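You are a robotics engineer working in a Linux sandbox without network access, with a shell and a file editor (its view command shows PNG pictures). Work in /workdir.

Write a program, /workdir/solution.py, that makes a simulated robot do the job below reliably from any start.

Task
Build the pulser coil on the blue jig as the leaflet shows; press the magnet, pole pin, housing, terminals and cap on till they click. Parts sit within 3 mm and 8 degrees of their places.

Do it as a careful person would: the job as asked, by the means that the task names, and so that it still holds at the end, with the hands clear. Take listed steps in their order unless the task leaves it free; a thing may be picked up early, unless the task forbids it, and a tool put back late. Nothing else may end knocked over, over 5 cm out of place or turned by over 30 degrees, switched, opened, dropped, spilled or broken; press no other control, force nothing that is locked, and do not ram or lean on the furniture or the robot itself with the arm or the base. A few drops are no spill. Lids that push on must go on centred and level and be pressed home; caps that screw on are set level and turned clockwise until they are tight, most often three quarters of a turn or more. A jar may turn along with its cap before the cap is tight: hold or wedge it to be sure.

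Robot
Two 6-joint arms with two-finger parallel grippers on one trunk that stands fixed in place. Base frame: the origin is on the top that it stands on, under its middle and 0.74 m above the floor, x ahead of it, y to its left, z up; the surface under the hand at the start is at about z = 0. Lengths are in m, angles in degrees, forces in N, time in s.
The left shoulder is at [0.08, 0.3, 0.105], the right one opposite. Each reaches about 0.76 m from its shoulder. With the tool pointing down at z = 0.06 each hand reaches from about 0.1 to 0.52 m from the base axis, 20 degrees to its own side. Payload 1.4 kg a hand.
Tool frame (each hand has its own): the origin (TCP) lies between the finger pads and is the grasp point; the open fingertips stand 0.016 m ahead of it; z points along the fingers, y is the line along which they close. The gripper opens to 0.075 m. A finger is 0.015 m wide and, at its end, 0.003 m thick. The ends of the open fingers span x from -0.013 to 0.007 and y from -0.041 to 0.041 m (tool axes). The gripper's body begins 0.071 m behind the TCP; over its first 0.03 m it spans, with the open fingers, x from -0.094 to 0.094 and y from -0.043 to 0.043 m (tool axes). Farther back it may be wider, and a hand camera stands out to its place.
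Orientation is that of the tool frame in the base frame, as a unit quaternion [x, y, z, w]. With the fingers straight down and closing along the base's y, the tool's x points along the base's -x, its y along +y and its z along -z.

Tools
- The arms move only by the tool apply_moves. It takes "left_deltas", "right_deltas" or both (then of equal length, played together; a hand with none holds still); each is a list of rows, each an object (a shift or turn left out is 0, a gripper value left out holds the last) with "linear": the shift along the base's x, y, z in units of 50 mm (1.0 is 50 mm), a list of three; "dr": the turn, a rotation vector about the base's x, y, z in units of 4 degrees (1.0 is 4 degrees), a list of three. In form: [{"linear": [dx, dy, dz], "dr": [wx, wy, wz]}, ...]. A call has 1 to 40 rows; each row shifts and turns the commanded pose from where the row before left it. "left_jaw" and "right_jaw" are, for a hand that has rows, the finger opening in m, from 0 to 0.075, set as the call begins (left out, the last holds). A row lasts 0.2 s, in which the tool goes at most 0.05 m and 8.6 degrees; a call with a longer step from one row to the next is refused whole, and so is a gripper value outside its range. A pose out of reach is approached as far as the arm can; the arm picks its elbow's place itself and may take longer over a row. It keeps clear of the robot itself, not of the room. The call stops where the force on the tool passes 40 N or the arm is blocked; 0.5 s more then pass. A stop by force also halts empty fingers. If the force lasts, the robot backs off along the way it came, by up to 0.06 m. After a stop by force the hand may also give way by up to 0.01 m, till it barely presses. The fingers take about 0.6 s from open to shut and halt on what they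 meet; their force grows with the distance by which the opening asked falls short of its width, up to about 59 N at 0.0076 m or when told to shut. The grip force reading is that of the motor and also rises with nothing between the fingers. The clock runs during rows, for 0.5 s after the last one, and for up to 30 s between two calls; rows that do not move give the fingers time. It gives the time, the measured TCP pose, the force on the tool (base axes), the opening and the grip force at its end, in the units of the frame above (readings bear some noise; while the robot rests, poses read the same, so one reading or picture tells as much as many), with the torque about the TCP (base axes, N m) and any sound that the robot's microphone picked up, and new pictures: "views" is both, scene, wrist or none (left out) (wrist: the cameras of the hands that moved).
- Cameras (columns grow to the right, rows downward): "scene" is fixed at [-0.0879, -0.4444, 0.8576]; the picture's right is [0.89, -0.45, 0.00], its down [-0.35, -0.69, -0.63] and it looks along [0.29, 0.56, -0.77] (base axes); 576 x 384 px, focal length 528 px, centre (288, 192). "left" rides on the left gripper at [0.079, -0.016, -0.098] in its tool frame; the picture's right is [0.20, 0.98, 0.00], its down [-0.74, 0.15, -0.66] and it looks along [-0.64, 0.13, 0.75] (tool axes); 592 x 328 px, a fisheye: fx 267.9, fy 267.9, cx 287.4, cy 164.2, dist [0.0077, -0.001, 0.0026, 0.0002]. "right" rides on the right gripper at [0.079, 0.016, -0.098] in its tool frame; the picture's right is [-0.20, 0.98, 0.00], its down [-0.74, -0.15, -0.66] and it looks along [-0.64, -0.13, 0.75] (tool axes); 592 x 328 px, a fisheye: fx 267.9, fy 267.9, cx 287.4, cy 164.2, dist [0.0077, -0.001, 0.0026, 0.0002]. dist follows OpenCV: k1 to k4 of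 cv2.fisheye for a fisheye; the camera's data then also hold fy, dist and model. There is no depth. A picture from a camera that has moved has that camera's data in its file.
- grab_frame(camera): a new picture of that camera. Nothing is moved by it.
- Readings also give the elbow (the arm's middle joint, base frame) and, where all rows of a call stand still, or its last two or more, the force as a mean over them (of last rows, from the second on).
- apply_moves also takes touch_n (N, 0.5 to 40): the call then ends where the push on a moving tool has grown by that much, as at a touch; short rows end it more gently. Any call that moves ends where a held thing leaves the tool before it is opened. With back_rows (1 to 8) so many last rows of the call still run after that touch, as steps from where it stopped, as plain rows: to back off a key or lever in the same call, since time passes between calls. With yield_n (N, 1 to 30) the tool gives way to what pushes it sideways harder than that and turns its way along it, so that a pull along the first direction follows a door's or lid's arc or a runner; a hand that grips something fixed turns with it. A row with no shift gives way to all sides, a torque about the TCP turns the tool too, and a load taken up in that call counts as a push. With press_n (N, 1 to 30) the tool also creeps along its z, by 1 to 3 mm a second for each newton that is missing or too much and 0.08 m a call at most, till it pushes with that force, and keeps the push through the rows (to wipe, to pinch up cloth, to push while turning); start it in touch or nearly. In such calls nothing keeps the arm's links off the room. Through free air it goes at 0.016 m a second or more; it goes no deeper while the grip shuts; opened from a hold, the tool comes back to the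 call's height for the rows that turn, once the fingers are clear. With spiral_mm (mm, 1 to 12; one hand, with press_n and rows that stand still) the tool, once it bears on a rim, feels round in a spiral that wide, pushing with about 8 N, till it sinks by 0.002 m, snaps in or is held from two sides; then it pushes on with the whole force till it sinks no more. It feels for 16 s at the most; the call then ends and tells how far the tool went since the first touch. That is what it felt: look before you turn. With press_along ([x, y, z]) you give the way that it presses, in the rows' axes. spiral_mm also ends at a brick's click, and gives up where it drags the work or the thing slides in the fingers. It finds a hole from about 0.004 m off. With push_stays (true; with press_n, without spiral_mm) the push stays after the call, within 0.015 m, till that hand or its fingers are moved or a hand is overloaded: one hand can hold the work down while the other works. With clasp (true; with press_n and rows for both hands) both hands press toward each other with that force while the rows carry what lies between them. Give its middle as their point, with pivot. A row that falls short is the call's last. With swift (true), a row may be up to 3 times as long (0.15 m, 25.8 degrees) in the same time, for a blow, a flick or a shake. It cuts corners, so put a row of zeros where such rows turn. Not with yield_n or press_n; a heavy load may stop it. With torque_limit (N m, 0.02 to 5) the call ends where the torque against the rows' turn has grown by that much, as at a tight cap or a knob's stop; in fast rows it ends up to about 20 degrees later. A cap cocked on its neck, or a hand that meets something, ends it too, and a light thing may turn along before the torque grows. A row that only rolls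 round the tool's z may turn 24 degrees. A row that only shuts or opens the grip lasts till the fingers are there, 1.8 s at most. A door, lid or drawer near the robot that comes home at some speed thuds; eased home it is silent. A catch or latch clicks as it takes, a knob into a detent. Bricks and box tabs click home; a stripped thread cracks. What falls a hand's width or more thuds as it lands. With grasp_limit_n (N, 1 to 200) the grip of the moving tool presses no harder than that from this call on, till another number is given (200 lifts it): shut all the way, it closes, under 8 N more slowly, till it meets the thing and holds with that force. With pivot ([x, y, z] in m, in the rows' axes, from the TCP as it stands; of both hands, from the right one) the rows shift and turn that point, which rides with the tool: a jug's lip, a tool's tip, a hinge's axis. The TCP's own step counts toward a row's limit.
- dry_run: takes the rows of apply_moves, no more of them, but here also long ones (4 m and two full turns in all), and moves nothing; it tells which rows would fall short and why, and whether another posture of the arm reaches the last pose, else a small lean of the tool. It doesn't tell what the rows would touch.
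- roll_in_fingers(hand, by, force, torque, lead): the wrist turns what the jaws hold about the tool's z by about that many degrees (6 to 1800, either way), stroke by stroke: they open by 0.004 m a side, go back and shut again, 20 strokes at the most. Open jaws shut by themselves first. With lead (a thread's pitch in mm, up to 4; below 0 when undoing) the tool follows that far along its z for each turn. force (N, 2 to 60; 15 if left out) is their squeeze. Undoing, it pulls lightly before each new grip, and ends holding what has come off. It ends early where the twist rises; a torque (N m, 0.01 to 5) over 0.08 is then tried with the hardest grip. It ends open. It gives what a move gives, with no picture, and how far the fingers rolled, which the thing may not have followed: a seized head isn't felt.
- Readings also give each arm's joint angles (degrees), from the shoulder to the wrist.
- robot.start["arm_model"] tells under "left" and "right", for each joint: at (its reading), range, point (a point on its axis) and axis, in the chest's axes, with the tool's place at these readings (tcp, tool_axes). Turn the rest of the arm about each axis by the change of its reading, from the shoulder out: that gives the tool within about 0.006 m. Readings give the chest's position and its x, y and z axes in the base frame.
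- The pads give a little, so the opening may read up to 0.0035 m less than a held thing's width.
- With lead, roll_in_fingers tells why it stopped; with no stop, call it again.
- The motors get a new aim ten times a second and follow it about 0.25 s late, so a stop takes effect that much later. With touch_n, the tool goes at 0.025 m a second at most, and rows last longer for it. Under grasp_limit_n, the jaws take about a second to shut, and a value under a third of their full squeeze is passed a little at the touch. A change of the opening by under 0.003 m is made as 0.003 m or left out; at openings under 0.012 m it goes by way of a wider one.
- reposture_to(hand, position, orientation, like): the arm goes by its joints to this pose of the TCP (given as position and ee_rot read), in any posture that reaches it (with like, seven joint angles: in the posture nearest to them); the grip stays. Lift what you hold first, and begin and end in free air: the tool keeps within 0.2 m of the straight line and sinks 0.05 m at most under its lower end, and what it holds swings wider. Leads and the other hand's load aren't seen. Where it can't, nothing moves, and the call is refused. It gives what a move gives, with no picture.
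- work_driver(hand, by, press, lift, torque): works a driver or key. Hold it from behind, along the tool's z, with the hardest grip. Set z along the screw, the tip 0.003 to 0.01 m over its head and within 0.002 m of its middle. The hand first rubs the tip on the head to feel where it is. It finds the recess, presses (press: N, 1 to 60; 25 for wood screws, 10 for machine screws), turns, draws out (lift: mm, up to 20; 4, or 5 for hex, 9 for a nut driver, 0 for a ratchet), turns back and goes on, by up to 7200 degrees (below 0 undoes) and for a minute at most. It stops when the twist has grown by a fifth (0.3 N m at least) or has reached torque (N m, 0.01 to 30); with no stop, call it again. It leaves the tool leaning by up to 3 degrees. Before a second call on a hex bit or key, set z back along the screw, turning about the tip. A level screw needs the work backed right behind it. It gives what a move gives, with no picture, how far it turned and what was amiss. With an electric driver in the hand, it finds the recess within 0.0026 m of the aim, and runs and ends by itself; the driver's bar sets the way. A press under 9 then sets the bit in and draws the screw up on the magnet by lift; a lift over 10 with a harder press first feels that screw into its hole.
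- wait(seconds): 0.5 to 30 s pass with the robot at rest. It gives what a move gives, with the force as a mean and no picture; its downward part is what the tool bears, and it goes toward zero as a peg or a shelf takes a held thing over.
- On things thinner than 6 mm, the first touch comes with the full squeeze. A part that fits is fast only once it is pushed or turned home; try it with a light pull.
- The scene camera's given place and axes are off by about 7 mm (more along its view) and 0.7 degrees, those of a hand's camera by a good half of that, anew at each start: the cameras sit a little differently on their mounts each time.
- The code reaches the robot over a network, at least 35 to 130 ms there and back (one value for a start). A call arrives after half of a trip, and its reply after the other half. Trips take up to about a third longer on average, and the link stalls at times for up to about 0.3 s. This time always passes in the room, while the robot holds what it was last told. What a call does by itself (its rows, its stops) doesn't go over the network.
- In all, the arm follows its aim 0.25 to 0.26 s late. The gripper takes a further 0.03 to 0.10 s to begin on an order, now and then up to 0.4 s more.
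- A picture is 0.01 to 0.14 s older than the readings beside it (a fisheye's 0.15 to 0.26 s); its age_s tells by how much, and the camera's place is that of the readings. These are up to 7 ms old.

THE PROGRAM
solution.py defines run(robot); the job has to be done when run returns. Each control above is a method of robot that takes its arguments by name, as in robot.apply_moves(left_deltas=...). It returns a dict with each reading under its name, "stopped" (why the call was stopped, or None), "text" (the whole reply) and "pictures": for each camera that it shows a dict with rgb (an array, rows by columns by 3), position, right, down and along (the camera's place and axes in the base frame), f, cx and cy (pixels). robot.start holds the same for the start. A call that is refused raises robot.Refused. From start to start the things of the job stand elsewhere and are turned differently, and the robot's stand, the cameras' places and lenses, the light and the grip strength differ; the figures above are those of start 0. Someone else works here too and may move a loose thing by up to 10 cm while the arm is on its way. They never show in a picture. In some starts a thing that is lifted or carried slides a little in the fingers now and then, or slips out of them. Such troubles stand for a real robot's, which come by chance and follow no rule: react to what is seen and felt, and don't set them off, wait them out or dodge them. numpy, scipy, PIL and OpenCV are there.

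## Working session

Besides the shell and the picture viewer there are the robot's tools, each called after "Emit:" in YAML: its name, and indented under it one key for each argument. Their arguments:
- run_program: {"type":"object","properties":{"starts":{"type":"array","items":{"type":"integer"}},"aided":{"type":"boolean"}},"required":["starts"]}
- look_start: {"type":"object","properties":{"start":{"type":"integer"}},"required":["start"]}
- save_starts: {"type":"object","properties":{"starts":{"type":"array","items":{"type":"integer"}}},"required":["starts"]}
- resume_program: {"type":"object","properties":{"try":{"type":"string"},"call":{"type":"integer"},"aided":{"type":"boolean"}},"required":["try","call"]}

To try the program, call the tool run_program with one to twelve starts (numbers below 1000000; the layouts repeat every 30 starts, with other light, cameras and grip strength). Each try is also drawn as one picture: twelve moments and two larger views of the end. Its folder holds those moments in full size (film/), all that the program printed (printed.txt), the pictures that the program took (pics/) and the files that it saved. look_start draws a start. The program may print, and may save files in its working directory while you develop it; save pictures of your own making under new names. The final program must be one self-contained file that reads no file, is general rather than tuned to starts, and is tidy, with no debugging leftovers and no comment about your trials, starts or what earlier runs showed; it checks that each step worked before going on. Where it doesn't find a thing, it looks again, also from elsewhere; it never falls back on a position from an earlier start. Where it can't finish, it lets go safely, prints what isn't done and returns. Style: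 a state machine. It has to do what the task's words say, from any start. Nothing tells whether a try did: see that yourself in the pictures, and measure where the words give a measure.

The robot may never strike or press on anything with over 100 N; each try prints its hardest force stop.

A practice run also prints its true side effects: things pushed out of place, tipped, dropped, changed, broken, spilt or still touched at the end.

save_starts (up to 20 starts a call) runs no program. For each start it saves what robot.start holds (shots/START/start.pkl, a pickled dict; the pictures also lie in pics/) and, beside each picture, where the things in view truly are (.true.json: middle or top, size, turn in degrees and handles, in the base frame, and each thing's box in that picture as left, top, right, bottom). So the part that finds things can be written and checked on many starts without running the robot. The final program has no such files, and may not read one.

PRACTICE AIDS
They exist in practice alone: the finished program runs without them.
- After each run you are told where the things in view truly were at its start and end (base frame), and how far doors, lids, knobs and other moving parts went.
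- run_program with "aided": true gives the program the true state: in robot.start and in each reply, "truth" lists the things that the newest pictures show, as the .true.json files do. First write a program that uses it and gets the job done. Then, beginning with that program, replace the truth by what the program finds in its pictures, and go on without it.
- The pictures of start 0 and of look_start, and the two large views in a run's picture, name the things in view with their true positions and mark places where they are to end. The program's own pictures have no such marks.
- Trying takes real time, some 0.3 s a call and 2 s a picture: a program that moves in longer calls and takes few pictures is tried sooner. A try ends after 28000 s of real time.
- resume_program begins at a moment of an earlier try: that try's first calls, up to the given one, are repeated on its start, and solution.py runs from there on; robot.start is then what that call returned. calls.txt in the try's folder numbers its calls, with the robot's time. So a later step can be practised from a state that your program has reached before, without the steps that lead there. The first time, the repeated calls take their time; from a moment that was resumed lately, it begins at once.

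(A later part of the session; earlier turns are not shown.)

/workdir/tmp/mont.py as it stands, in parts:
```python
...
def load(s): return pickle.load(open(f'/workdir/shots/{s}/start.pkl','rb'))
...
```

View /workdir/tmp/a.png

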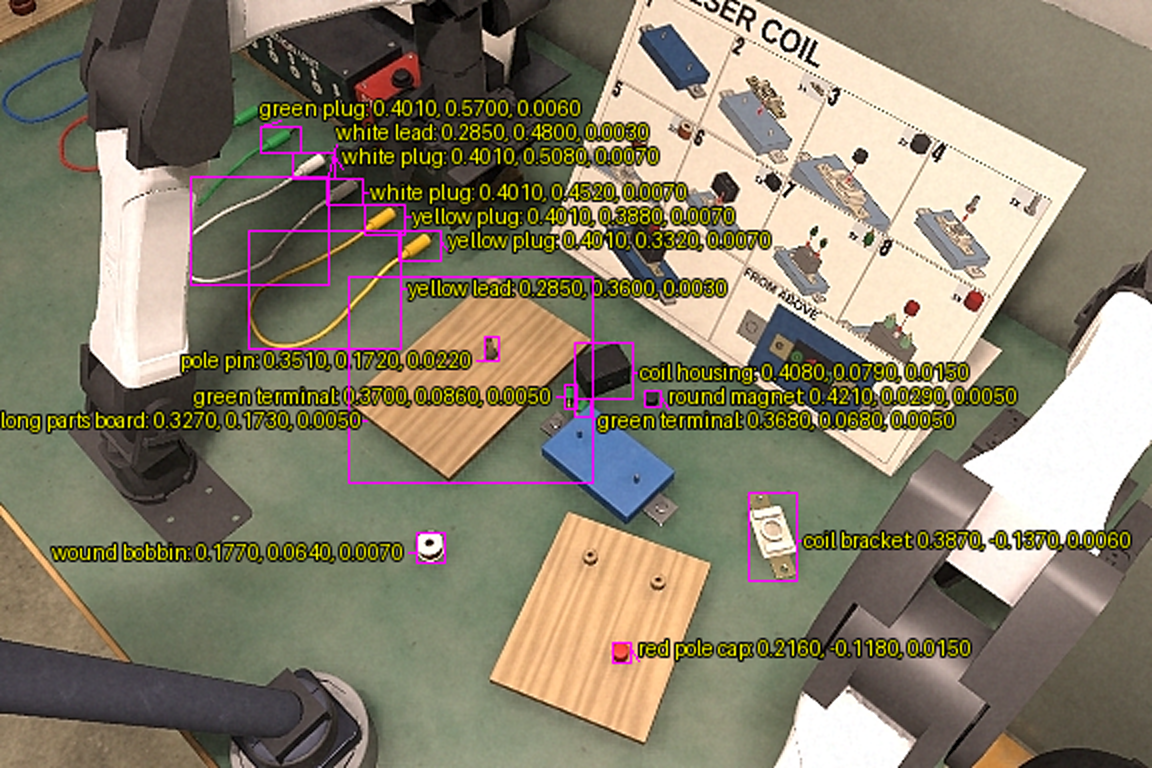

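Emit:
run_program:
  starts: [0]
  aided: true

```text
start 0: the program ran to its end; ended at 21 s after 11 calls; force stops 1, the hardest at 40 N; side effects: none; picture: runs/004_start0/film.png
truly, at the start (base frame, m): coil bracket middle [0.356, 0.044, 0.006], turned 43.0 degrees; wound bobbin middle [0.378, -0.063, 0.007], turned -23.0 degrees; round magnet middle [0.114, 0.117, 0.005], turned -72.0 degrees; pole pin middle [0.078, 0.064, 0.013], turned 85.0 degrees; coil housing middle [0.136, 0.055, 0.015], turned -18.0 degrees; green terminal middle [0.291, 0.019, 0.013], turned 136.0 degrees; green terminal middle [0.154, -0.055, 0.013], turned 174.0 degrees; red pole cap middle [0.379, 0.135, 0.006], turned 41.0 degrees; yellow plug middle [0.301, 0.332, 0.007], turned -90.0 degrees; yellow plug middle [0.301, 0.388, 0.007], turned -90.0 degrees; white plug middle [0.301, 0.452, 0.007], turned -90.0 degrees; long parts board middle [0.25, 0.18, 0.005], turned -90.0 degrees; yellow lead middle [0.185, 0.36, 0.003]; white plug middle [0.301, 0.508, 0.007], turned -90.0 degrees; white lead middle [0.185, 0.48, 0.003]; green plug middle [0.301, 0.57, 0.006], turned -90.0 degrees
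truly, at the end (base frame, m): coil bracket middle [0.37, 0.055, 0.006], turned 49.0 degrees; wound bobbin middle [0.378, -0.063, 0.007], turned -23.0 degrees; round magnet middle [0.114, 0.117, 0.005], turned -72.0 degrees; pole pin middle [0.078, 0.064, 0.013], turned 85.0 degrees; coil housing middle [0.136, 0.055, 0.015], turned -18.0 degrees; green terminal middle [0.316, 0.027, 0.006], turned -106.0 degrees; green terminal middle [0.154, -0.055, 0.013], turned 174.0 degrees; red pole cap middle [0.379, 0.135, 0.006], turned 41.0 degrees; yellow plug middle [0.301, 0.332, 0.007], turned -90.0 degrees; yellow plug middle [0.301, 0.388, 0.007], turned -90.0 degrees; long parts board middle [0.25, 0.18, 0.005], turned -90.0 degrees; short parts board middle [0.144, -0.126, 0.009], turned -104.0 degrees; white plug middle [0.301, 0.452, 0.007], turned -90.0 degrees; coil leaflet middle [0.545, 0.022, 0.133], turned -87.0 degrees; yellow lead middle [0.185, 0.36, 0.003]; white plug middle [0.301, 0.508, 0.007], turned -90.0 degrees
ce: [0.2, -0.8, -0.2]
right_wrist_torque: [0.02, 0.03, -0.03]
right_gripper_width: 0.0751
right_gripper_force: 0.0
right_joint angles: [44.7, 20.0, 0.0, 105.2, 51.3, 91.5, 45.6]
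right_elbow: [0.138, -0.222, 0.353]
right joints allow a turn about the tool's z of: [70.0, -170.0]
chest position: [-0.0, -0.0001, 0.1047]
chest axes: [[1.0, 0.0, 0.0], [0.0, 1.0, 0.0], [0.0, 0.0, 1.0]]
stops so far: 1, the hardest at 40 N
stopped in row 3 (right hand): the force on the tool passed its limit at 40 N (the readings are from after the stop); the commanded pose is now the measured one
right [0.356, 0.044, 0.06] [-0.367  0.93   0.     0.   ]
clock: 18.1
left_position: [0.396, 0.2965, 0.11]
left_ee_rot: [0.0, 1.0, -0.001, -0.015]
left_ft_force: [-0.4, -0.4, -1.1]
left_mean force: [-0.01, -0.12, 0.14]
left_wrist_torque: [0.0, -0.03, -0.02]
left_gripper_width: 0.0751
left_gripper_force: 0.0
left_joint angles: [0.4, 25.8, 0.0, 76.6, 79.4, 89.8, 0.5]
left_elbow: [0.195, 0.2991, 0.343]
right_position: [0.3773, 0.0033, 0.0205]
right_ee_rot: [-0.361, 0.932, 0.019, 0.022]
right_ft_force: [-1.8, -2.4, 0.4]
right_mean force: [-1.61, -1.25, -0.29]
right_wrist_torque: [0.01, 0.02, 0.02]
right_gripper_width: 0.0751
right_gripper_force: 0.0
right_joint angles: [43.2, 48.5, 0.0, 59.2, 69.1, 89.0, 0.9]
right_elbow: [0.219, -0.151, 0.2799]
right joints allow a turn about the tool's z of: [120.0, -120.0]
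chest position: [-0.0, -0.0001, 0.1047]
chest axes: [[1.0, 0.0, 0.0], [0.0, 1.0, 0.0], [0.0, 0.0, 1.0]]
stops so far: 1, the hardest at 40 N
right [0.136, 0.055, 0.08] [-0.574  0.819  0.     0.   ]
clock: 20.7
left_position: [0.396, 0.2965, 0.11]
left_ee_rot: [0.0, 1.0, -0.001, -0.015]
left_ft_force: [-0.1, -0.6, -0.1]
left_mean force: [-0.04, -0.06, -0.03]
left_wrist_torque: [0.03, 0.01, 0.03]
left_gripper_width: 0.0751
left_gripper_force: 0.2
left_joint angles: [0.4, 25.8, 0.0, 76.6, 79.4, 89.8, 0.5]
left_elbow: [0.195, 0.2991, 0.343]
right_position: [0.2873, 0.0244, 0.0493]
right_ee_rot: [-0.5, 0.832, -0.087, 0.223]
right_ft_force: [29.2, -3.3, -6.1]
right_mean force: [28.49, -2.86, -5.53]
right_wrist_torque: [-0.08, -0.9, -0.33]
right_gripper_width: 0.0731
right_gripper_force: 0.0
right_joint angles: [64.3, 23.2, 0.0, 96.1, 43.8, 112.4, -1.0]
right_elbow: [0.1141, -0.1879, 0.3481]
right joints allow a turn about the tool's z of: [120.0, -120.0]
chest position: [-0.0, -0.0001, 0.1047]
chest axes: [[1.0, 0.0, 0.0], [0.0, 1.0, 0.0], [0.0, 0.0, 1.0]]
stops so far: 1, the hardest at 40 N
```

```bash
cd /workdir; ls runs/004_start0 runs/004_start0/*/; cat runs/004_start0/calls.txt | cut -c1-200; grep -v '^left\|^chest\|elbow\|gripper' runs/004_start0/printed.txt | cut -c1-700 | head -90
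```

```text
runs/004_start0:
calls.txt
film
film.png
pics
printed.txt
solution.py

runs/004_start0/film/:
00_0s.png
01_4s.png
02_4s.png
03_10s.png
04_14s.png
05_14s.png
06_15s.png
07_15s.png
08_18s.png
09_21s.png
10_21s.png
11_21s.png

runs/004_start0/pics/:
000_left.json
000_left.png
000_right.json
000_right.png
000_scene.json
000_scene.png
001_right.json
001_right.png
002_right.json
002_right.png
002_scene.json
002_scene.png
003_right.json
003_right.png
004_right.json
004_right.png
005_right.json
005_right.png
006_right.json
006_right.png
008_right.json
008_right.png
009_right.json
009_right.png
009_scene.json
009_scene.png
010_right.json
010_right.png
010_scene.json
010_scene.png
011_right.json
011_right.png
011_scene.json
011_scene.png
012_right.json
012_right.png
012_scene.json
012_scene.png
1 1.4 s apply_moves
2 4.0 s apply_moves
3 5.7 s apply_moves
4 7.1 s apply_moves
5 8.1 s apply_moves
6 9.9 s apply_moves
7 11.7 s apply_moves
8 14.3 s apply_moves
9 15.4 s apply_moves
10 18.1 s apply_moves
11 20.7 s apply_moves
['Refused', 'start']
[{'name': 'coil bracket', 'centre': [0.356, 0.044, 0.006], 'size': [0.082, 0.029, 0.012], 'yaw': 43.0, 'tilt': 0, 'foot_top_z': [0.0, 0.012]}, {'name': 'wound bobbin', 'centre': [0.378, -0.063, 0.007], 'size': [0.022, 0.022, 0.013], 'yaw': -23.0, 'tilt': 0, 'foot_top_z': [0.0, 0.013]}, {'name': 'round magnet', 'centre': [0.114, 0.117, 0.005], 'size': [0.014, 0.014, 0.01], 'yaw': -72.0, 'tilt': 0, 'foot_top_z': [0.0, 0.01]}, {'name': 'pole pin', 'centre': [0.078, 0.064, 0.013], 'size': [0.014, 0.014, 0.025], 'yaw': 85.0, 'tilt': 0, 'foot_top_z': [0.0, 0.025]}, {'name': 'coil housing', 'centre': [0.136, 0.055, 0.015], 'size': [0.045, 0.029, 0.03], 'yaw': -18.0, 'tilt': 0, 'foot_top_z': [0.0, 0
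right [0.3, -0.3, 0.2] [0. 1. 0. 0.]
clock: 1.4
right_position: [0.3354, -0.2967, 0.1713]
right_ee_rot: [-0.001, 1.0, 0.002, -0.003]
right_ft_force: [1.5, -0.5, 1.0]
right_wrist_torque: [0.01, -0.02, 0.04]
right_joint angles: [0.5, 11.7, 0.0, 81.1, 87.6, 89.7, 0.4]
right hand out of reach, approached as far as the arm can: row 4 (row 4: joint 4 at its end (1 is at the shoulder); short by 0.015 m and 0.0 degrees)
right joints allow a turn about the tool's z of: [120.0, -120.0]
right [0.36, -0.1, 0.16] [-0.087  0.992  0.008  0.087]
clock: 4.0
right_position: [0.3896, -0.0984, 0.1335]
right_ee_rot: [-0.087, 0.993, 0.009, 0.082]
right_ft_force: [-1.1, -0.3, -0.7]
right_mean force: [-1.36, -0.51, -1.02]
right_wrist_torque: [0.03, 0.0, -0.01]
right_joint angles: [30.5, 27.0, 0.0, 68.1, 75.8, 93.2, 20.3]
right joints allow a turn about the tool's z of: [100.0, -140.0]
[{'name': 'coil bracket', 'centre': [0.356, 0.044, 0.006], 'size': [0.082, 0.029, 0.012], 'yaw': 43.0, 'tilt': 0, 'foot_top_z': [0.0, 0.012]}, {'name': 'wound bobbin', 'centre': [0.378, -0.063, 0.007], 'size': [0.022, 0.022, 0.013], 'yaw': -23.0, 'tilt': 0, 'foot_top_z': [0.0, 0.013]}, {'name': 'round magnet', 'centre': [0.114, 0.117, 0.005], 'size': [0.014, 0.014, 0.01], 'yaw': -72.0, 'tilt': 0, 'foot_top_z': [0.0, 0.01]}, {'name': 'pole pin', 'centre': [0.078, 0.064, 0.013], 'size': [0.014, 0.014, 0.025], 'yaw': 85.0, 'tilt': 0, 'foot_top_z': [0.0, 0.025]}, {'name': 'coil housing', 'centre': [0.136, 0.055, 0.015], 'size': [0.045, 0.029, 0.03], 'yaw': -18.0, 'tilt': 0, 'foot_top_z': [0.0, 0
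right [0.4, -0.05, 0.1] [-0.087  0.992  0.008  0.087]
clock: 5.7
right_position: [0.4315, -0.049, 0.0811]
right_ee_rot: [-0.084, 0.992, 0.008, 0.089]
right_ft_force: [0.1, -0.5, -0.3]
right_mean force: [-0.9, -1.01, 0.37]
right_wrist_torque: [-0.05, -0.01, -0.02]
right_joint angles: [33.4, 42.3, 0.0, 55.7, 72.6, 94.1, 23.3]
right joints allow a turn about the tool's z of: [90.0, -140.0]
right [0.4, 0.06, 0.1] [-0.087  0.992  0.008  0.087]
clock: 7.1
right_position: [0.4361, 0.0211, 0.0752]
right_ee_rot: [-0.082, 0.991, 0.014, 0.102]
right_ft_force: [1.0, 0.8, 0.0]
right_wrist_torque: [0.06, -0.07, 0.0]
right_joint angles: [39.8, 61.1, 0.0, 22.5, 85.9, 95.4, 29.9]
right hand out of reach, approached as far as the arm can: row 3 (row 3: joint 4 at its end (1 is at the shoulder); short by 0.015 m and 0.0 degrees)
right joints allow a turn about the tool's z of: [90.0, 0.0]
right [0.42, 0.06, 0.17] [-0.087  0.992  0.008  0.087]
clock: 8.1
right_position: [0.4393, 0.0243, 0.0773]
right_ee_rot: [-0.082, 0.99, 0.02, 0.11]
right_ft_force: [0.4, -0.7, -1.4]
right_wrist_torque: [0.06, -0.07, 0.0]
right_joint angles: [39.8, 61.8, 0.0, 20.6, 85.9, 95.3, 29.8]
right hand out of reach, approached as far as the arm can: row 1 (row 1: joint 4 at its end (1 is at the shoulder); short by 0.021 m and 0.0 degrees)
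right joints allow a turn about the tool's z of: [90.0, 0.0]
right [0.42, -0.05, 0.17] [-0.087  0.992  0.008  0.087]
clock: 9.9
right_position: [0.4266, -0.0928, 0.0731]
right_ee_rot: [-0.085, 0.993, 0.007, 0.084]
right_ft_force: [2.4, 1.6, 0.7]
right_mean force: [2.46, 1.36, 0.56]
right_wrist_torque: [0.02, 0.05, -0.02]
right_joint angles: [28.8, 35.1, 0.0, 69.5, 66.2, 93.1, 18.7]
right joints allow a turn about the tool's z of: [100.0, -140.0]
right [0.42, -0.15, 0.17] [-0.087  0.992  0.008  0.087]
clock: 11.7
right_position: [0.4286, -0.1921, 0.0735]
right_ee_rot: [-0.085, 0.993, 0.008, 0.084]
right_ft_force: [1.5, 0.9, 0.3]
right_mean force: [0.9, 0.43, 0.15]
right_wrist_torque: [-0.04, -0.02, -0.02]
right_joint angles: [16.0, 26.1, 0.0, 83.2, 61.1, 91.0, 6.1]
right joints allow a turn about the tool's z of: [110.0, -130.0]
right [0.25, -0.01, 0.12] [0. 1. 0. 0.]
clock: 14.3
right_position: [0.2724, -0.0536, 0.0278]
right_ee_rot: [0.009, 1.0, 0.005, 0.02]
right_ft_force: [2.6, -1.2, 1.2]
right_mean force: [2.46, -1.03, 1.77]
right_wrist_torque: [0.04, 0.02, -0.09]
right_joint angles: [44.4, 19.6, 0.0, 103.6, 54.7, 91.2, 45.3]
right joints allow a turn about the tool's z of: [70.0, -170.0]
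right [0.25, -0.01, 0.06] [0. 1. 0. 0.]
clock: 15.4
right_position: [0.2748, -0.0494, 0.0185]
right_ee_rot: [0.008, 0.999, 0.012, 0.031]
right_ft_force: [0.2, -0.8, -0.2]
right_wrist_torque: [0.02, 0.03, -0.03]
right_joint angles: [44.7, 20.0, 0.0, 105.2, 51.3, 91.5, 45.6]
right joints allow a turn about the tool's z of: [70.0, -170.0]
stops so far: 1, the hardest at 40 N
stopped in row 3 (right hand): the force on the tool passed its limit at 40 N (the readings are from after the stop); the commanded pose is now the measured one
right [0.356, 0.044, 0.06] [-0.367  0.93   0.     0.   ]
clock: 18.1
right_position: [0.3773, 0.0033, 0.0205]
right_ee_rot: [-0.361, 0.932, 0.019, 0.022]
right_ft_force: [-1.8, -2.4, 0.4]
```

View /workdir/runs/004_start0/film.png

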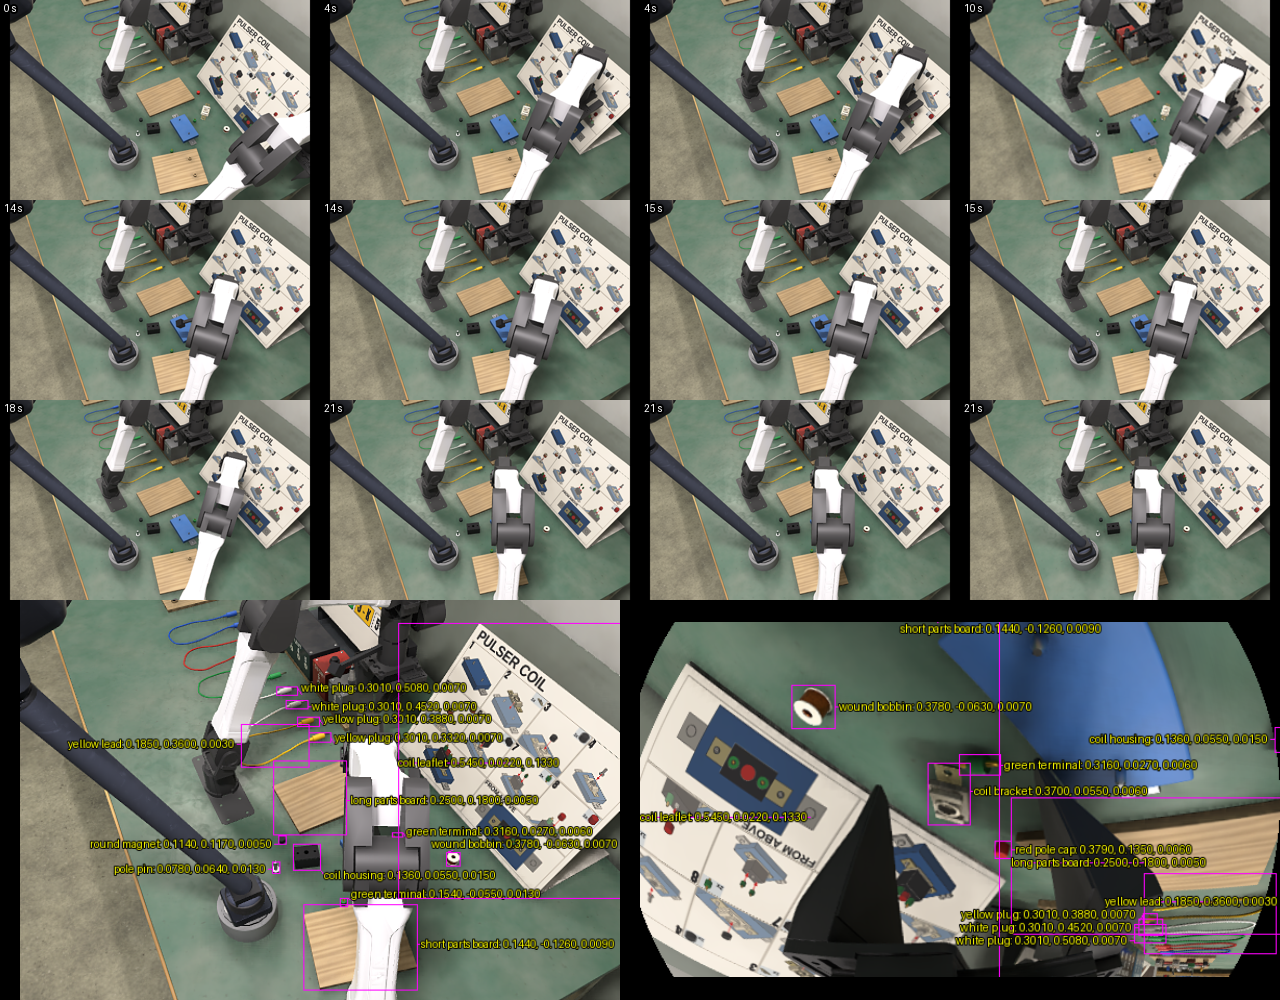

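```bash
cd /workdir; python3 -c "
import cv2,numpy as np
ims=[cv2.resize(cv2.imread(f'runs/004_start0/pics/{i:03d}_right.png')[::-1,::-1],None,fx=1.6,fy=1.6,interpolation=cv2.INTER_CUBIC) for i in (2,3,4,9)]
cv2.imwrite('tmp/a.png',np.vstack([np.hstack(ims[:2]),np.hstack(ims[2:])]))
im=cv2.imread('runs/004_start0/pics/012_scene.png')[20:290,350:]
im2=cv2.imread('shots/14/pics/000_scene.png')
import pickle
im2=pickle.load(open('shots/14/start.pkl','rb'))['pictures']['scene']['rgb'][0:270,270:550,::-1]
cv2.imwrite('tmp/b.png',cv2.resize(np.hstack([im,im2]),None,fx=3.6,fy=3.6,interpolation=cv2.INTER_CUBIC))
"
```

```text
(no output)
```

View /workdir/tmp/a.png

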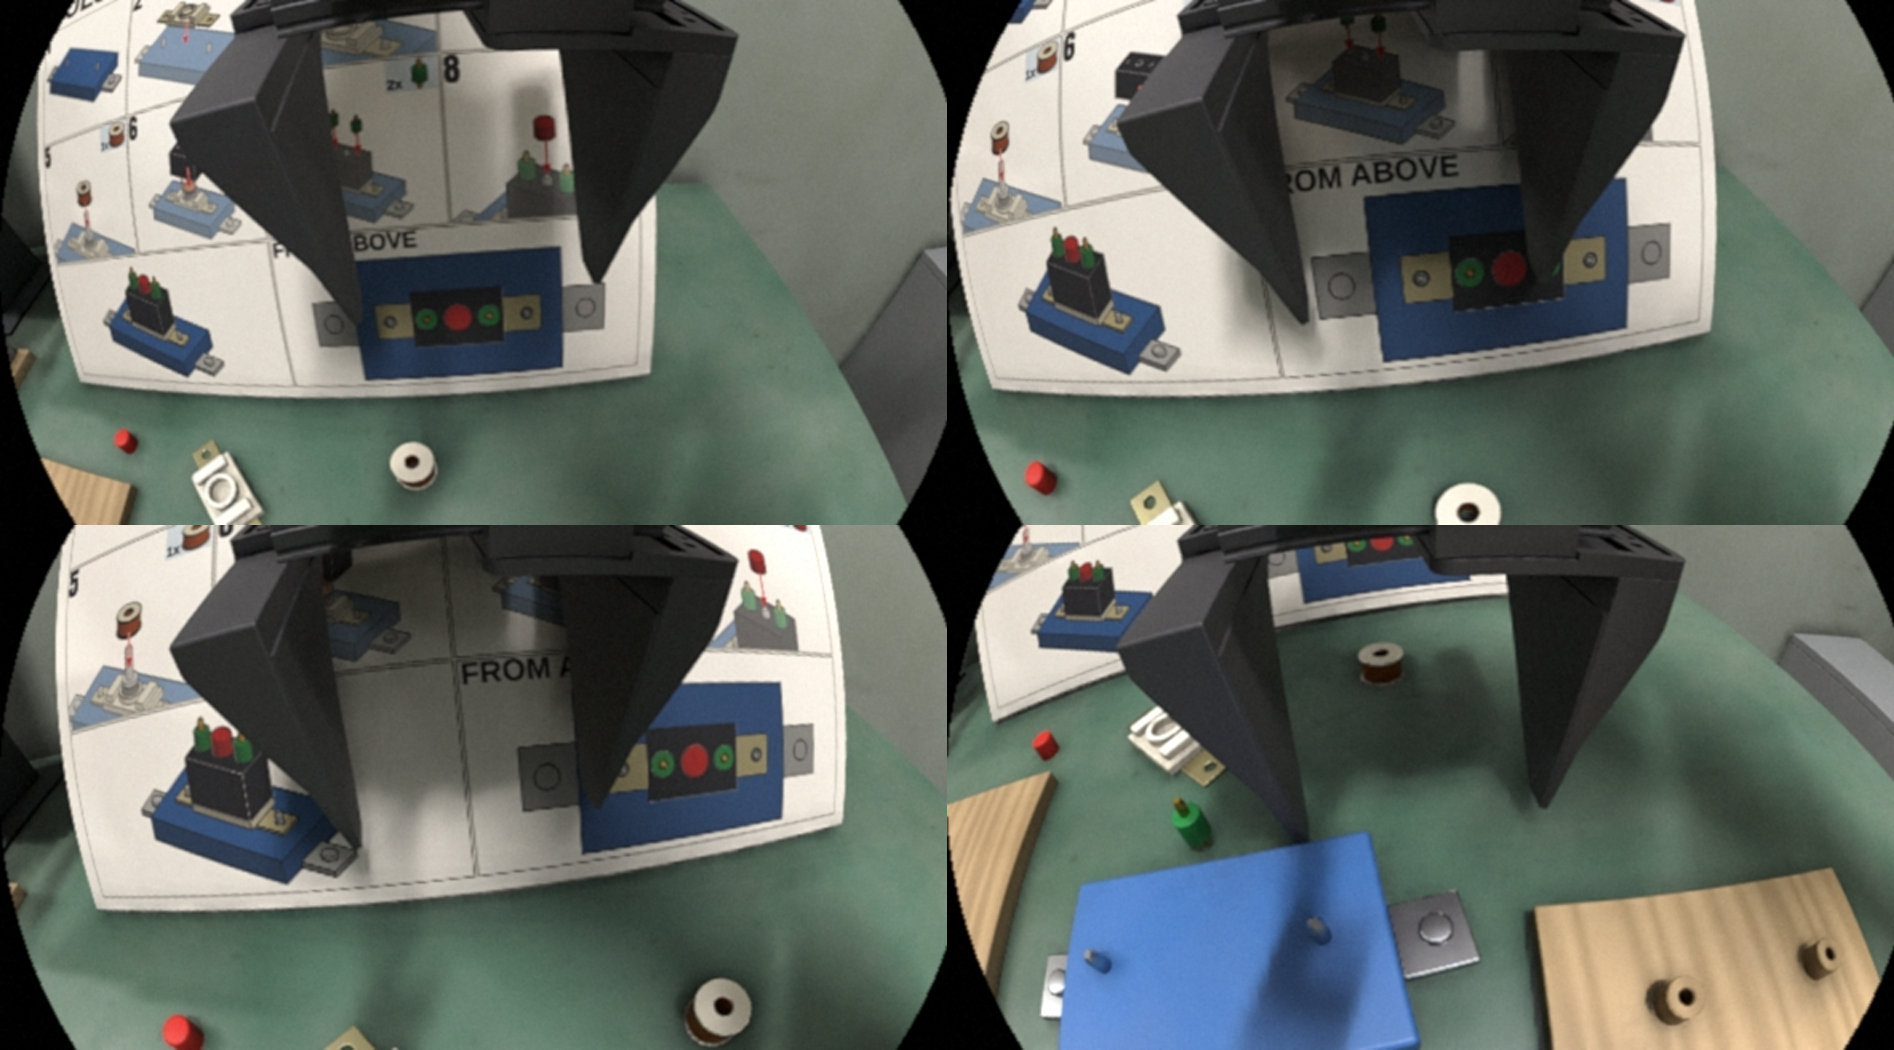

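View /workdir/tmp/b.png

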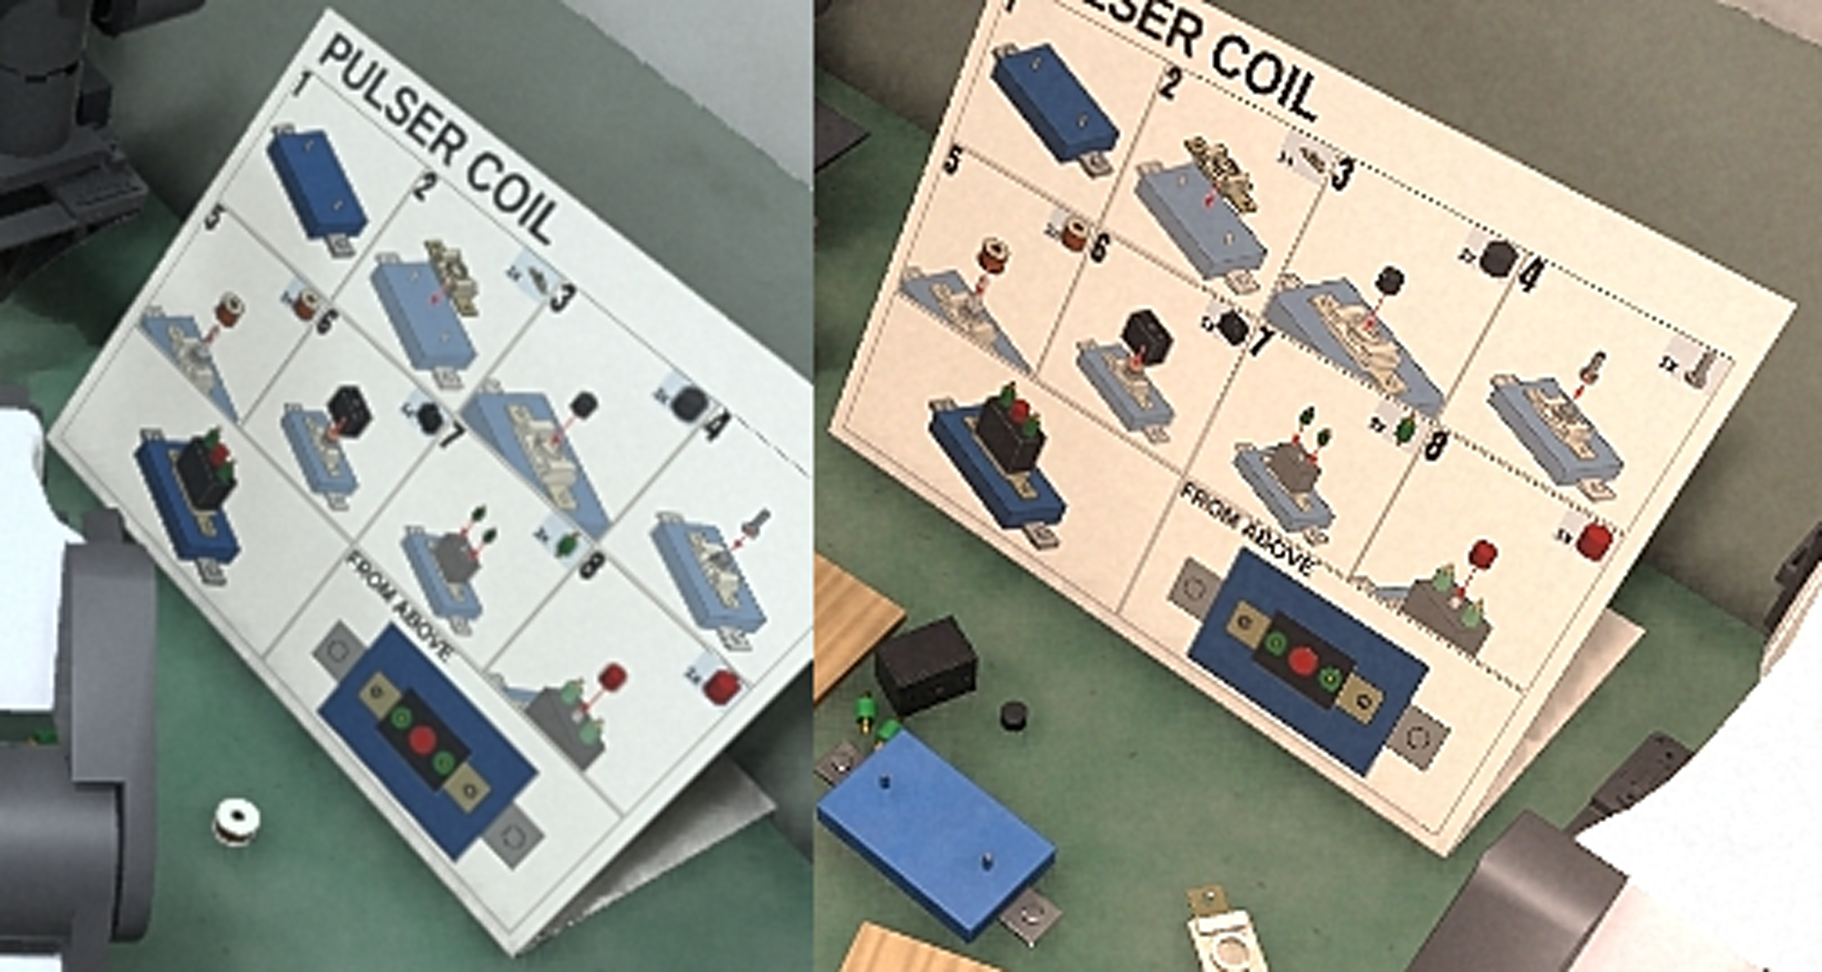

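```bash
cd /workdir; python3 --version; pip list 2>/dev/null; which gcc g++ cc; lscpu | grep -i 'model name\|flags' | cut -c1-300; df -h /workdir | tail -1
```

```text
Python 3.13.15
/dev/vda        252G  1.5G   80G   2% /which: no gcc in (/usr/local/sbin:/usr/local/bin:/usr/sbin:/usr/bin:/sbin:/bin)
which: no g++ in (/usr/local/sbin:/usr/local/bin:/usr/sbin:/usr/bin:/sbin:/bin)
which: no cc in (/usr/local/sbin:/usr/local/bin:/usr/sbin:/usr/bin:/sbin:/bin)
bash: lscpu: command not found
```

```bash
cd /workdir; cat > tmp/kin0.py <<'E'
import pickle,numpy as np
from scipy.spatial.transform import Rotation as Rot
np.set_printoptions(precision=4,suppress=True,linewidth=150)
for s in (0,5,14):
  d=pickle.load(open(f'shots/{s}/start.pkl','rb'))
  for h in ('left','right'):
    m=d['arm_model'][h]
    q0=np.array(m['at']);P=np.array(m['point']);A=np.array(m['axis'])
    q=np.array([0,0,0,90,90,90,0.])
    R=np.eye(3);t=np.zeros(3)
    out=[]
    for i in range(7):
        if i==2: continue
        a=A[i]/np.linalg.norm(A[i])
        out.append(np.r_[R@P[i]+t,R@a])
        Ri=Rot.from_rotvec(a*np.radians(q[i]-q0[i])).as_matrix()
        t=t+R@(P[i]-Ri@P[i]);R=R@Ri
    if s==0: print(np.array(out))
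    print(s,h,R@np.array(m['tcp'])+t,(R@np.array(m['tool_axes']).T).ravel(),d['chest position'], np.array(m['tcp'])+d['chest position']-d[h+'_position'])
print([pickle.load(open(f'shots/{s}/start.pkl','rb'))['chest position'][2] for s in range(30)])
E
python3 tmp/kin0.py
```

```text
[[ 0.06    0.3    -0.0409  0.      0.     -1.    ]
 [ 0.08    0.2999 -0.     -0.      1.      0.    ]
 [ 0.08    0.3     0.2641 -0.      1.      0.    ]
 [ 0.3249  0.2999  0.3241 -0.      1.      0.    ]
 [ 0.3644  0.3     0.25    1.      0.     -0.0001]
 [ 0.325   0.3     0.2147  0.0001  0.0001  1.    ]]
0 left [0.2809 0.3    0.0837] [-1.      0.0001 -0.0001  0.0001  1.     -0.0001  0.0001 -0.     -1.    ] [-0.0, -0.0001, 0.1047] [-0.0002  0.     -0.0002]
[[ 0.06   -0.3    -0.0409  0.      0.      1.    ]
 [ 0.08   -0.2999 -0.      0.0001  1.      0.    ]
 [ 0.0799 -0.3     0.264   0.0001  1.     -0.    ]
 [ 0.325  -0.3     0.324   0.0001  1.     -0.    ]
 [ 0.3645 -0.3     0.25   -1.      0.0001 -0.0001]
 [ 0.325  -0.3001  0.2148  0.0001 -0.0001 -1.    ]]
0 right [ 0.281  -0.3     0.0837] [-1.      0.0001  0.0001  0.0001  1.     -0.0001 -0.0001 -0.0001 -1.    ] [-0.0, -0.0001, 0.1047] [-0.0001  0.     -0.0003]
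5 left [0.281  0.3    0.0838] [-1.     -0.0001 -0.0001 -0.      1.      0.0001  0.0001  0.0001 -1.    ] [-0.0001, -0.0001, 0.105] [-0.0002 -0.0001 -0.    ]
5 right [ 0.281  -0.3     0.0837] [-1.     -0.0001  0.0001 -0.0001  1.      0.     -0.0001  0.     -1.    ] [-0.0001, -0.0001, 0.105] [-0.0001 -0.0001 -0.0001]
14 left [0.281  0.3    0.0838] [-1.     -0.0001  0.0001 -0.      1.     -0.     -0.0001 -0.0001 -1.    ] [-0.0001, -0.0001, 0.1052] [-0.0002  0.0001  0.0002]
14 right [ 0.2809 -0.3     0.0838] [-1.     -0.0001  0.     -0.0001  1.      0.0001 -0.      0.     -1.    ] [-0.0001, -0.0001, 0.1052] [-0.0003 -0.0001  0.0001]
[0.1047, 0.1051, 0.1051, 0.1048, 0.1051, 0.105, 0.1049, 0.1048, 0.1049, 0.105, 0.105, 0.105, 0.1048, 0.1048, 0.1052, 0.105, 0.1048, 0.1049, 0.1052, 0.1049, 0.1049, 0.105, 0.1048, 0.105, 0.105, 0.105, 0.105, 0.1051, 0.105, 0.1051]
```

```bash
mkdir -p /workdir/dev; cd /workdir; cat > dev/base.py <<'E'
import numpy as np, cv2, pickle, time
from scipy.spatial.transform import Rotation
np.set_printoptions(precision=4, suppress=True, linewidth=170)
HANDS = ("left", "right")
UP = np.array([0.0, 0.0, 1.0])

def turn(vector):
    return cv2.Rodrigues(np.asarray(vector, float))[0]
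def turn_vector(matrix):
    return Rotation.from_matrix(matrix).as_rotvec()
def pose(position=(0, 0, 0), rotation=np.eye(3)):
    out = np.eye(4); out[:3, :3] = rotation; out[:3, 3] = position
    return out
def inverse(a):
    return pose(-a[:3, :3].T @ a[:3, 3], a[:3, :3].T)
def apply(a, points):
    return np.asarray(points) @ a[:3, :3].T + a[:3, 3]
def gap(a, b):
    return np.r_[b[:3, 3] - a[:3, 3], turn_vector(b[:3, :3] @ a[:3, :3].T)]
def shifted(a, step):
    step=np.r_[step,0,0,0][:6]
    return pose(a[:3, 3] + step[:3], turn(step[3:]) @ a[:3, :3])
def tool_pose(position, heading, lean=0.0):
    return pose(position, turn(UP * np.radians(heading)) @ turn([0, np.radians(180 - lean), 0]))

class Chain:
    REAL = [0, 1, 3, 4, 5, 6]
    def __init__(self, model, chest):
        pick = lambda key: np.array(model[key], float)[self.REAL]
        self.rest = np.radians(pick("at"))
        self.limits = np.radians(pick("range"))
        self.points = pick("point") + chest
        self.axes = pick("axis") / np.linalg.norm(pick("axis"), axis=1)[:, None]
        self.tool = pose(np.add(model["tcp"], chest), Rotation.from_matrix(np.array(model["tool_axes"]).T).as_matrix())
    def forward(self, q):
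        a = np.eye(4); pts=[]; axs=[]
        for p, w, d in zip(self.points, self.axes, q - self.rest):
            pts.append(apply(a, p)); axs.append(a[:3, :3] @ w)
            r = turn(w * d)
            a = a @ pose(p - r @ p, r)
        a = a @ self.tool
        pts=np.array(pts);axs=np.array(axs)
        return a, np.vstack([np.cross(axs, a[:3, 3] - pts).T, axs.T]), pts
    def solve(self, goal, seed=None, margin=2.0):
        if seed is None:
            d = goal[:2, 3] - self.points[0, :2]
            az = np.arctan2(d[1], d[0]); hd=np.arctan2(-goal[0,1],goal[1,1])
            roll=(hd-az+np.pi)%(2*np.pi)-np.pi
            seed = np.array([az * np.sign(self.axes[0, 2]), .5, 1.4, 1.2, 1.57, roll*np.sign(self.axes[5,2])])
        q = np.array(seed, float)
        for _ in range(40):
            a, jac, _p = self.forward(q)
            e = gap(a, goal)
            if np.abs(e).max() < 1e-6: break
            step = np.linalg.solve(jac.T @ jac + 1e-6 * np.eye(6), jac.T @ e)
            q += step * min(1, 0.4 / np.abs(step).max())
        else: return None
        m = np.radians(margin)
        if (q < self.limits[:, 0] + m).any() or (q > self.limits[:, 1] - m).any(): return None
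        return q

class Dev:
    def __init__(self, robot):
        self.robot=robot; self.r=robot.start; self.log=[]
        self.chain={h:Chain(self.r['arm_model'][h],np.array([0,0,.105])) for h in HANDS}
        self.cmd={h:self.read(h) for h in HANDS}
        self.note('start')
    def read(self,h,r=None):
        r=r or self.r
        return pose(r[h+'_position'],Rotation.from_quat(r[h+'_ee_rot']).as_matrix())
    def note(self,tag):
        self.log.append(dict(tag=tag,cmd={h:self.cmd[h].copy() for h in HANDS},r=dict(self.r)))
    def save(self): pickle.dump(self.log,open('log.pkl','wb'))
    def go(self,h,goal,views=None,tag='',hold=1,speed=0.03,**kw):
        if self.chain[h].solve(goal) is None:
            print('unreachable',h,tag,goal[:3,3]); return None
        e=gap(self.cmd[h],goal)
        n=min(int(max(np.linalg.norm(e[:3])/speed,np.degrees(np.linalg.norm(e[3:]))/7))+1,40-hold)
        rows=[{'linear':list(e[:3]/n/0.05),'dr':list(np.degrees(e[3:])/n/4)}]*n+[{}]*hold
        if views: kw['views']=views
        if 'jaw' in kw: kw[h+'_jaw']=kw.pop('jaw')
        self.r=self.robot.apply_moves(**{h+'_deltas':rows},**kw)
        self.cmd[h]=goal
        extra=[l for l in self.r['text'].split('\n') if not l.startswith(('left_','right_','chest','clock','stops so far')) and 'joints allow' not in l]
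        if extra: print('   ',tag,extra,self.r['stopped'])
        if 'now the measured' in self.r['text'] or 'out of reach' in self.r['text']: self.cmd[h]=self.read(h)
        self.note(tag)
        return self.r
    def thing(self,name,r=None):
        return [t for t in (r or self.r)['truth'] if t['name']==name]
E
cat > dev/e1.py <<'E'
def run(robot):
    d=Dev(robot)
    t0=time.time()
    yp=min(d.thing('yellow plug'),key=lambda t:t['centre'][1])['centre']
    jig=np.array([yp[0]-.051,yp[1]-.332,0.02])
    rng=np.random.default_rng(1)
    try:
      for h,s in (('right',1),('left',-1)):
        home=d.cmd[h]
        d.go(h,tool_pose([0.3,-s*0.25,0.12],0))
        k=0
        while k<16:
            hd=s*rng.uniform(-30,100); ln=rng.uniform(-20,25); z=rng.uniform(0.06,0.13)
            back=(z-0.03)*np.tan(np.radians(ln+22))
            p=jig+[-back*np.cos(np.radians(hd)),-back*np.sin(np.radians(hd)),0]+rng.normal(0,.01,3);p[2]=z
            g=tool_pose(p,hd,ln)
            if d.chain[h].solve(g,margin=6) is None: continue
            d.go(h,g,'wrist',tag='cal',hold=2);k+=1
        g=tool_pose(jig+[0,0,0.05],s*40,5)
        d.go(h,g,'both',tag='step0')
        for ax in range(3):
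            for sg in [1]*5+[-1]*10+[1]*5:
                st=np.zeros(6);st[ax]=sg*0.001
                d.go(h,shifted(d.cmd[h],st),tag='step',hold=0)
        d.go(h,tool_pose([0.3,-s*0.25,0.12],0))
        d.go(h,home)
        print(time.time()-t0)
    finally: d.save()
E
cat dev/base.py dev/e1.py > solution.py
```

```text
(no output)
```

Emit:
run_program:
  starts: [0,3,22]
  aided: true

```text
start 0: the program ran to its end; ended at 201 s after 160 calls; force stops 0; side effects: none; picture: runs/005_start0/film.png
truly, at the start (base frame, m): coil bracket middle [0.356, 0.044, 0.006], turned 43.0 degrees; wound bobbin middle [0.378, -0.063, 0.007], turned -23.0 degrees; round magnet middle [0.114, 0.117, 0.005], turned -72.0 degrees; pole pin middle [0.078, 0.064, 0.013], turned 85.0 degrees; coil housing middle [0.136, 0.055, 0.015], turned -18.0 degrees; green terminal middle [0.291, 0.019, 0.013], turned 136.0 degrees; green terminal middle [0.154, -0.055, 0.013], turned 174.0 degrees; red pole cap middle [0.379, 0.135, 0.006], turned 41.0 degrees; yellow plug middle [0.301, 0.332, 0.007], turned -90.0 degrees; yellow plug middle [0.301, 0.388, 0.007], turned -90.0 degrees; white plug middle [0.301, 0.452, 0.007], turned -90.0 degrees; long parts board middle [0.25, 0.18, 0.005], turned -90.0 degrees; yellow lead middle [0.185, 0.36, 0.003]; white plug middle [0.301, 0.508, 0.007], turned -90.0 degrees; white lead middle [0.185, 0.48, 0.003]; green plug middle [0.301, 0.57, 0.006], turned -90.0 degrees
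truly, at the end (base frame, m): coil bracket middle [0.356, 0.044, 0.006], turned 43.0 degrees; wound bobbin middle [0.378, -0.063, 0.007], turned -23.0 degrees; round magnet middle [0.114, 0.117, 0.005], turned -72.0 degrees; pole pin middle [0.078, 0.064, 0.013], turned 85.0 degrees; coil housing middle [0.136, 0.055, 0.015], turned -18.0 degrees; green terminal middle [0.291, 0.019, 0.013], turned 136.0 degrees; green terminal middle [0.154, -0.055, 0.013], turned 174.0 degrees; red pole cap middle [0.379, 0.135, 0.006], turned 41.0 degrees; yellow plug middle [0.301, 0.332, 0.007], turned -90.0 degrees; yellow plug middle [0.301, 0.388, 0.007], turned -90.0 degrees; white plug middle [0.301, 0.452, 0.007], turned -90.0 degrees; long parts board middle [0.25, 0.18, 0.005], turned -90.0 degrees; yellow lead middle [0.185, 0.36, 0.003]; white plug middle [0.301, 0.508, 0.007], turned -90.0 degrees; white lead middle [0.185, 0.48, 0.003]; green plug middle [0.301, 0.57, 0.006], turned -90.0 degrees
114.700856924057
220.4580180644989

start 3: the program ran to its end; ended at 196 s after 160 calls; force stops 0; side effects: none; picture: runs/005_start3/film.png
truly, at the start (base frame, m): coil bracket middle [0.449, -0.041, 0.006], turned 49.0 degrees; wound bobbin middle [0.227, 0.083, 0.007], turned -135.0 degrees; round magnet middle [0.407, 0.037, 0.005], turned -105.0 degrees; pole pin middle [0.425, 0.141, 0.022], turned -135.0 degrees; coil housing middle [0.289, -0.226, 0.024], turned 79.0 degrees; green terminal middle [0.323, 0.151, 0.022], turned 40.0 degrees; green terminal middle [0.479, -0.107, 0.013], turned -71.0 degrees; red pole cap middle [0.197, -0.002, 0.006], turned 22.0 degrees; yellow plug middle [0.401, 0.332, 0.007], turned -90.0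 degrees; yellow plug middle [0.401, 0.388, 0.007], turned -90.0 degrees; long parts board middle [0.358, 0.205, 0.005], turned -91.0 degrees; short parts board middle [0.364, -0.199, 0.009], turned -95.0 degrees; yellow lead middle [0.285, 0.36, 0.003]; white plug middle [0.401, 0.452, 0.007], turned -90.0 degrees; white plug middle [0.401, 0.508, 0.007], turned -90.0 degrees; white lead middle [0.285, 0.48, 0.003]
truly, at the end (base frame, m): coil bracket middle [0.449, -0.041, 0.006], turned 49.0 degrees; wound bobbin middle [0.227, 0.083, 0.007], turned -135.0 degrees; round magnet middle [0.407, 0.037, 0.005], turned -105.0 degrees; pole pin middle [0.425, 0.141, 0.022], turned -135.0 degrees; coil housing middle [0.289, -0.226, 0.024], turned 79.0 degrees; green terminal middle [0.323, 0.151, 0.022], turned 40.0 degrees; green terminal middle [0.479, -0.107, 0.013], turned -71.0 degrees; red pole cap middle [0.197, -0.002, 0.006], turned 22.0 degrees; yellow plug middle [0.401, 0.332, 0.007], turned -90.0 degrees; yellow plug middle [0.401, 0.388, 0.007], turned -90.0 degrees; long parts board middle [0.358, 0.205, 0.005], turned -91.0 degrees; short parts board middle [0.364, -0.199, 0.009], turned -95.0 degrees; yellow lead middle [0.285, 0.36, 0.003]; coil leaflet middle [0.615, -0.027, 0.133], turned -93.0 degrees; wiring chart middle [0.64, 0.6, 0.18], turned -90.0 degrees
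111.0996880531311
212.06959652900696

start 22: the program ran to its end; ended at 193 s after 160 calls; force stops 0; side effects: none; picture: runs/005_start22/film.png
truly, at the start (base frame, m): coil bracket middle [0.403, -0.084, 0.006], turned 95.0 degrees; wound bobbin middle [0.151, 0.193, 0.007], turned -13.0 degrees; round magnet middle [0.439, 0.048, 0.005], turned 6.0 degrees; pole pin middle [0.387, 0.115, 0.022], turned -32.0 degrees; coil housing middle [0.404, 0.007, 0.015], turned -178.0 degrees; green terminal middle [0.183, 0.038, 0.013], turned -131.0 degrees; green terminal middle [0.275, 0.043, 0.013], turned -25.0 degrees; red pole cap middle [0.15, -0.137, 0.006], turned -49.0 degrees; yellow plug middle [0.351, 0.282, 0.007], turned -90.0 degrees; yellow plug middle [0.351, 0.338, 0.007], turned -90.0 degrees; white plug middle [0.351, 0.402, 0.007], turned -90.0 degrees; short parts board middle [0.29, -0.21, 0.009], turned -90.0 degrees; yellow lead middle [0.235, 0.31, 0.003]; white plug middle [0.351, 0.458, 0.007], turned -90.0 degrees; long parts board middle [0.294, 0.14, 0.005], turned -92.0 degrees; white lead middle [0.235, 0.43, 0.003]
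truly, at the end (base frame, m): coil bracket middle [0.403, -0.084, 0.006], turned 95.0 degrees; wound bobbin middle [0.151, 0.193, 0.007], turned -13.0 degrees; round magnet middle [0.439, 0.048, 0.005], turned 6.0 degrees; pole pin middle [0.387, 0.115, 0.022], turned -32.0 degrees; coil housing middle [0.404, 0.007, 0.015], turned -178.0 degrees; green terminal middle [0.183, 0.038, 0.013], turned -131.0 degrees; green terminal middle [0.275, 0.043, 0.013], turned -25.0 degrees; red pole cap middle [0.15, -0.137, 0.006], turned -49.0 degrees; yellow plug middle [0.351, 0.282, 0.007], turned -90.0 degrees; yellow plug middle [0.351, 0.338, 0.007], turned -90.0 degrees; white plug middle [0.351, 0.402, 0.007], turned -90.0 degrees; short parts board middle [0.29, -0.21, 0.009], turned -90.0 degrees; yellow lead middle [0.235, 0.31, 0.003]; white plug middle [0.351, 0.458, 0.007], turned -90.0 degrees; long parts board middle [0.294, 0.14, 0.005], turned -92.0 degrees; white lead middle [0.235, 0.43, 0.003]
109.05877637863159
208.53252029418945
```

```bash
cd /workdir; ls runs runs/005*; cat runs/00[5-7]*/printed.txt
```

```text
runs:
003_start14
004_start0
005_start0
005_start22
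005_start3

runs/005_start0:
calls.txt
film
film.png
log.pkl
pics
printed.txt
solution.py

runs/005_start22:
calls.txt
film
film.png
log.pkl
pics
printed.txt
solution.py

runs/005_start3:
calls.txt
film
film.png
log.pkl
pics
printed.txt
solution.py
114.700856924057
220.4580180644989
109.05877637863159
208.53252029418945
111.0996880531311
212.06959652900696
```

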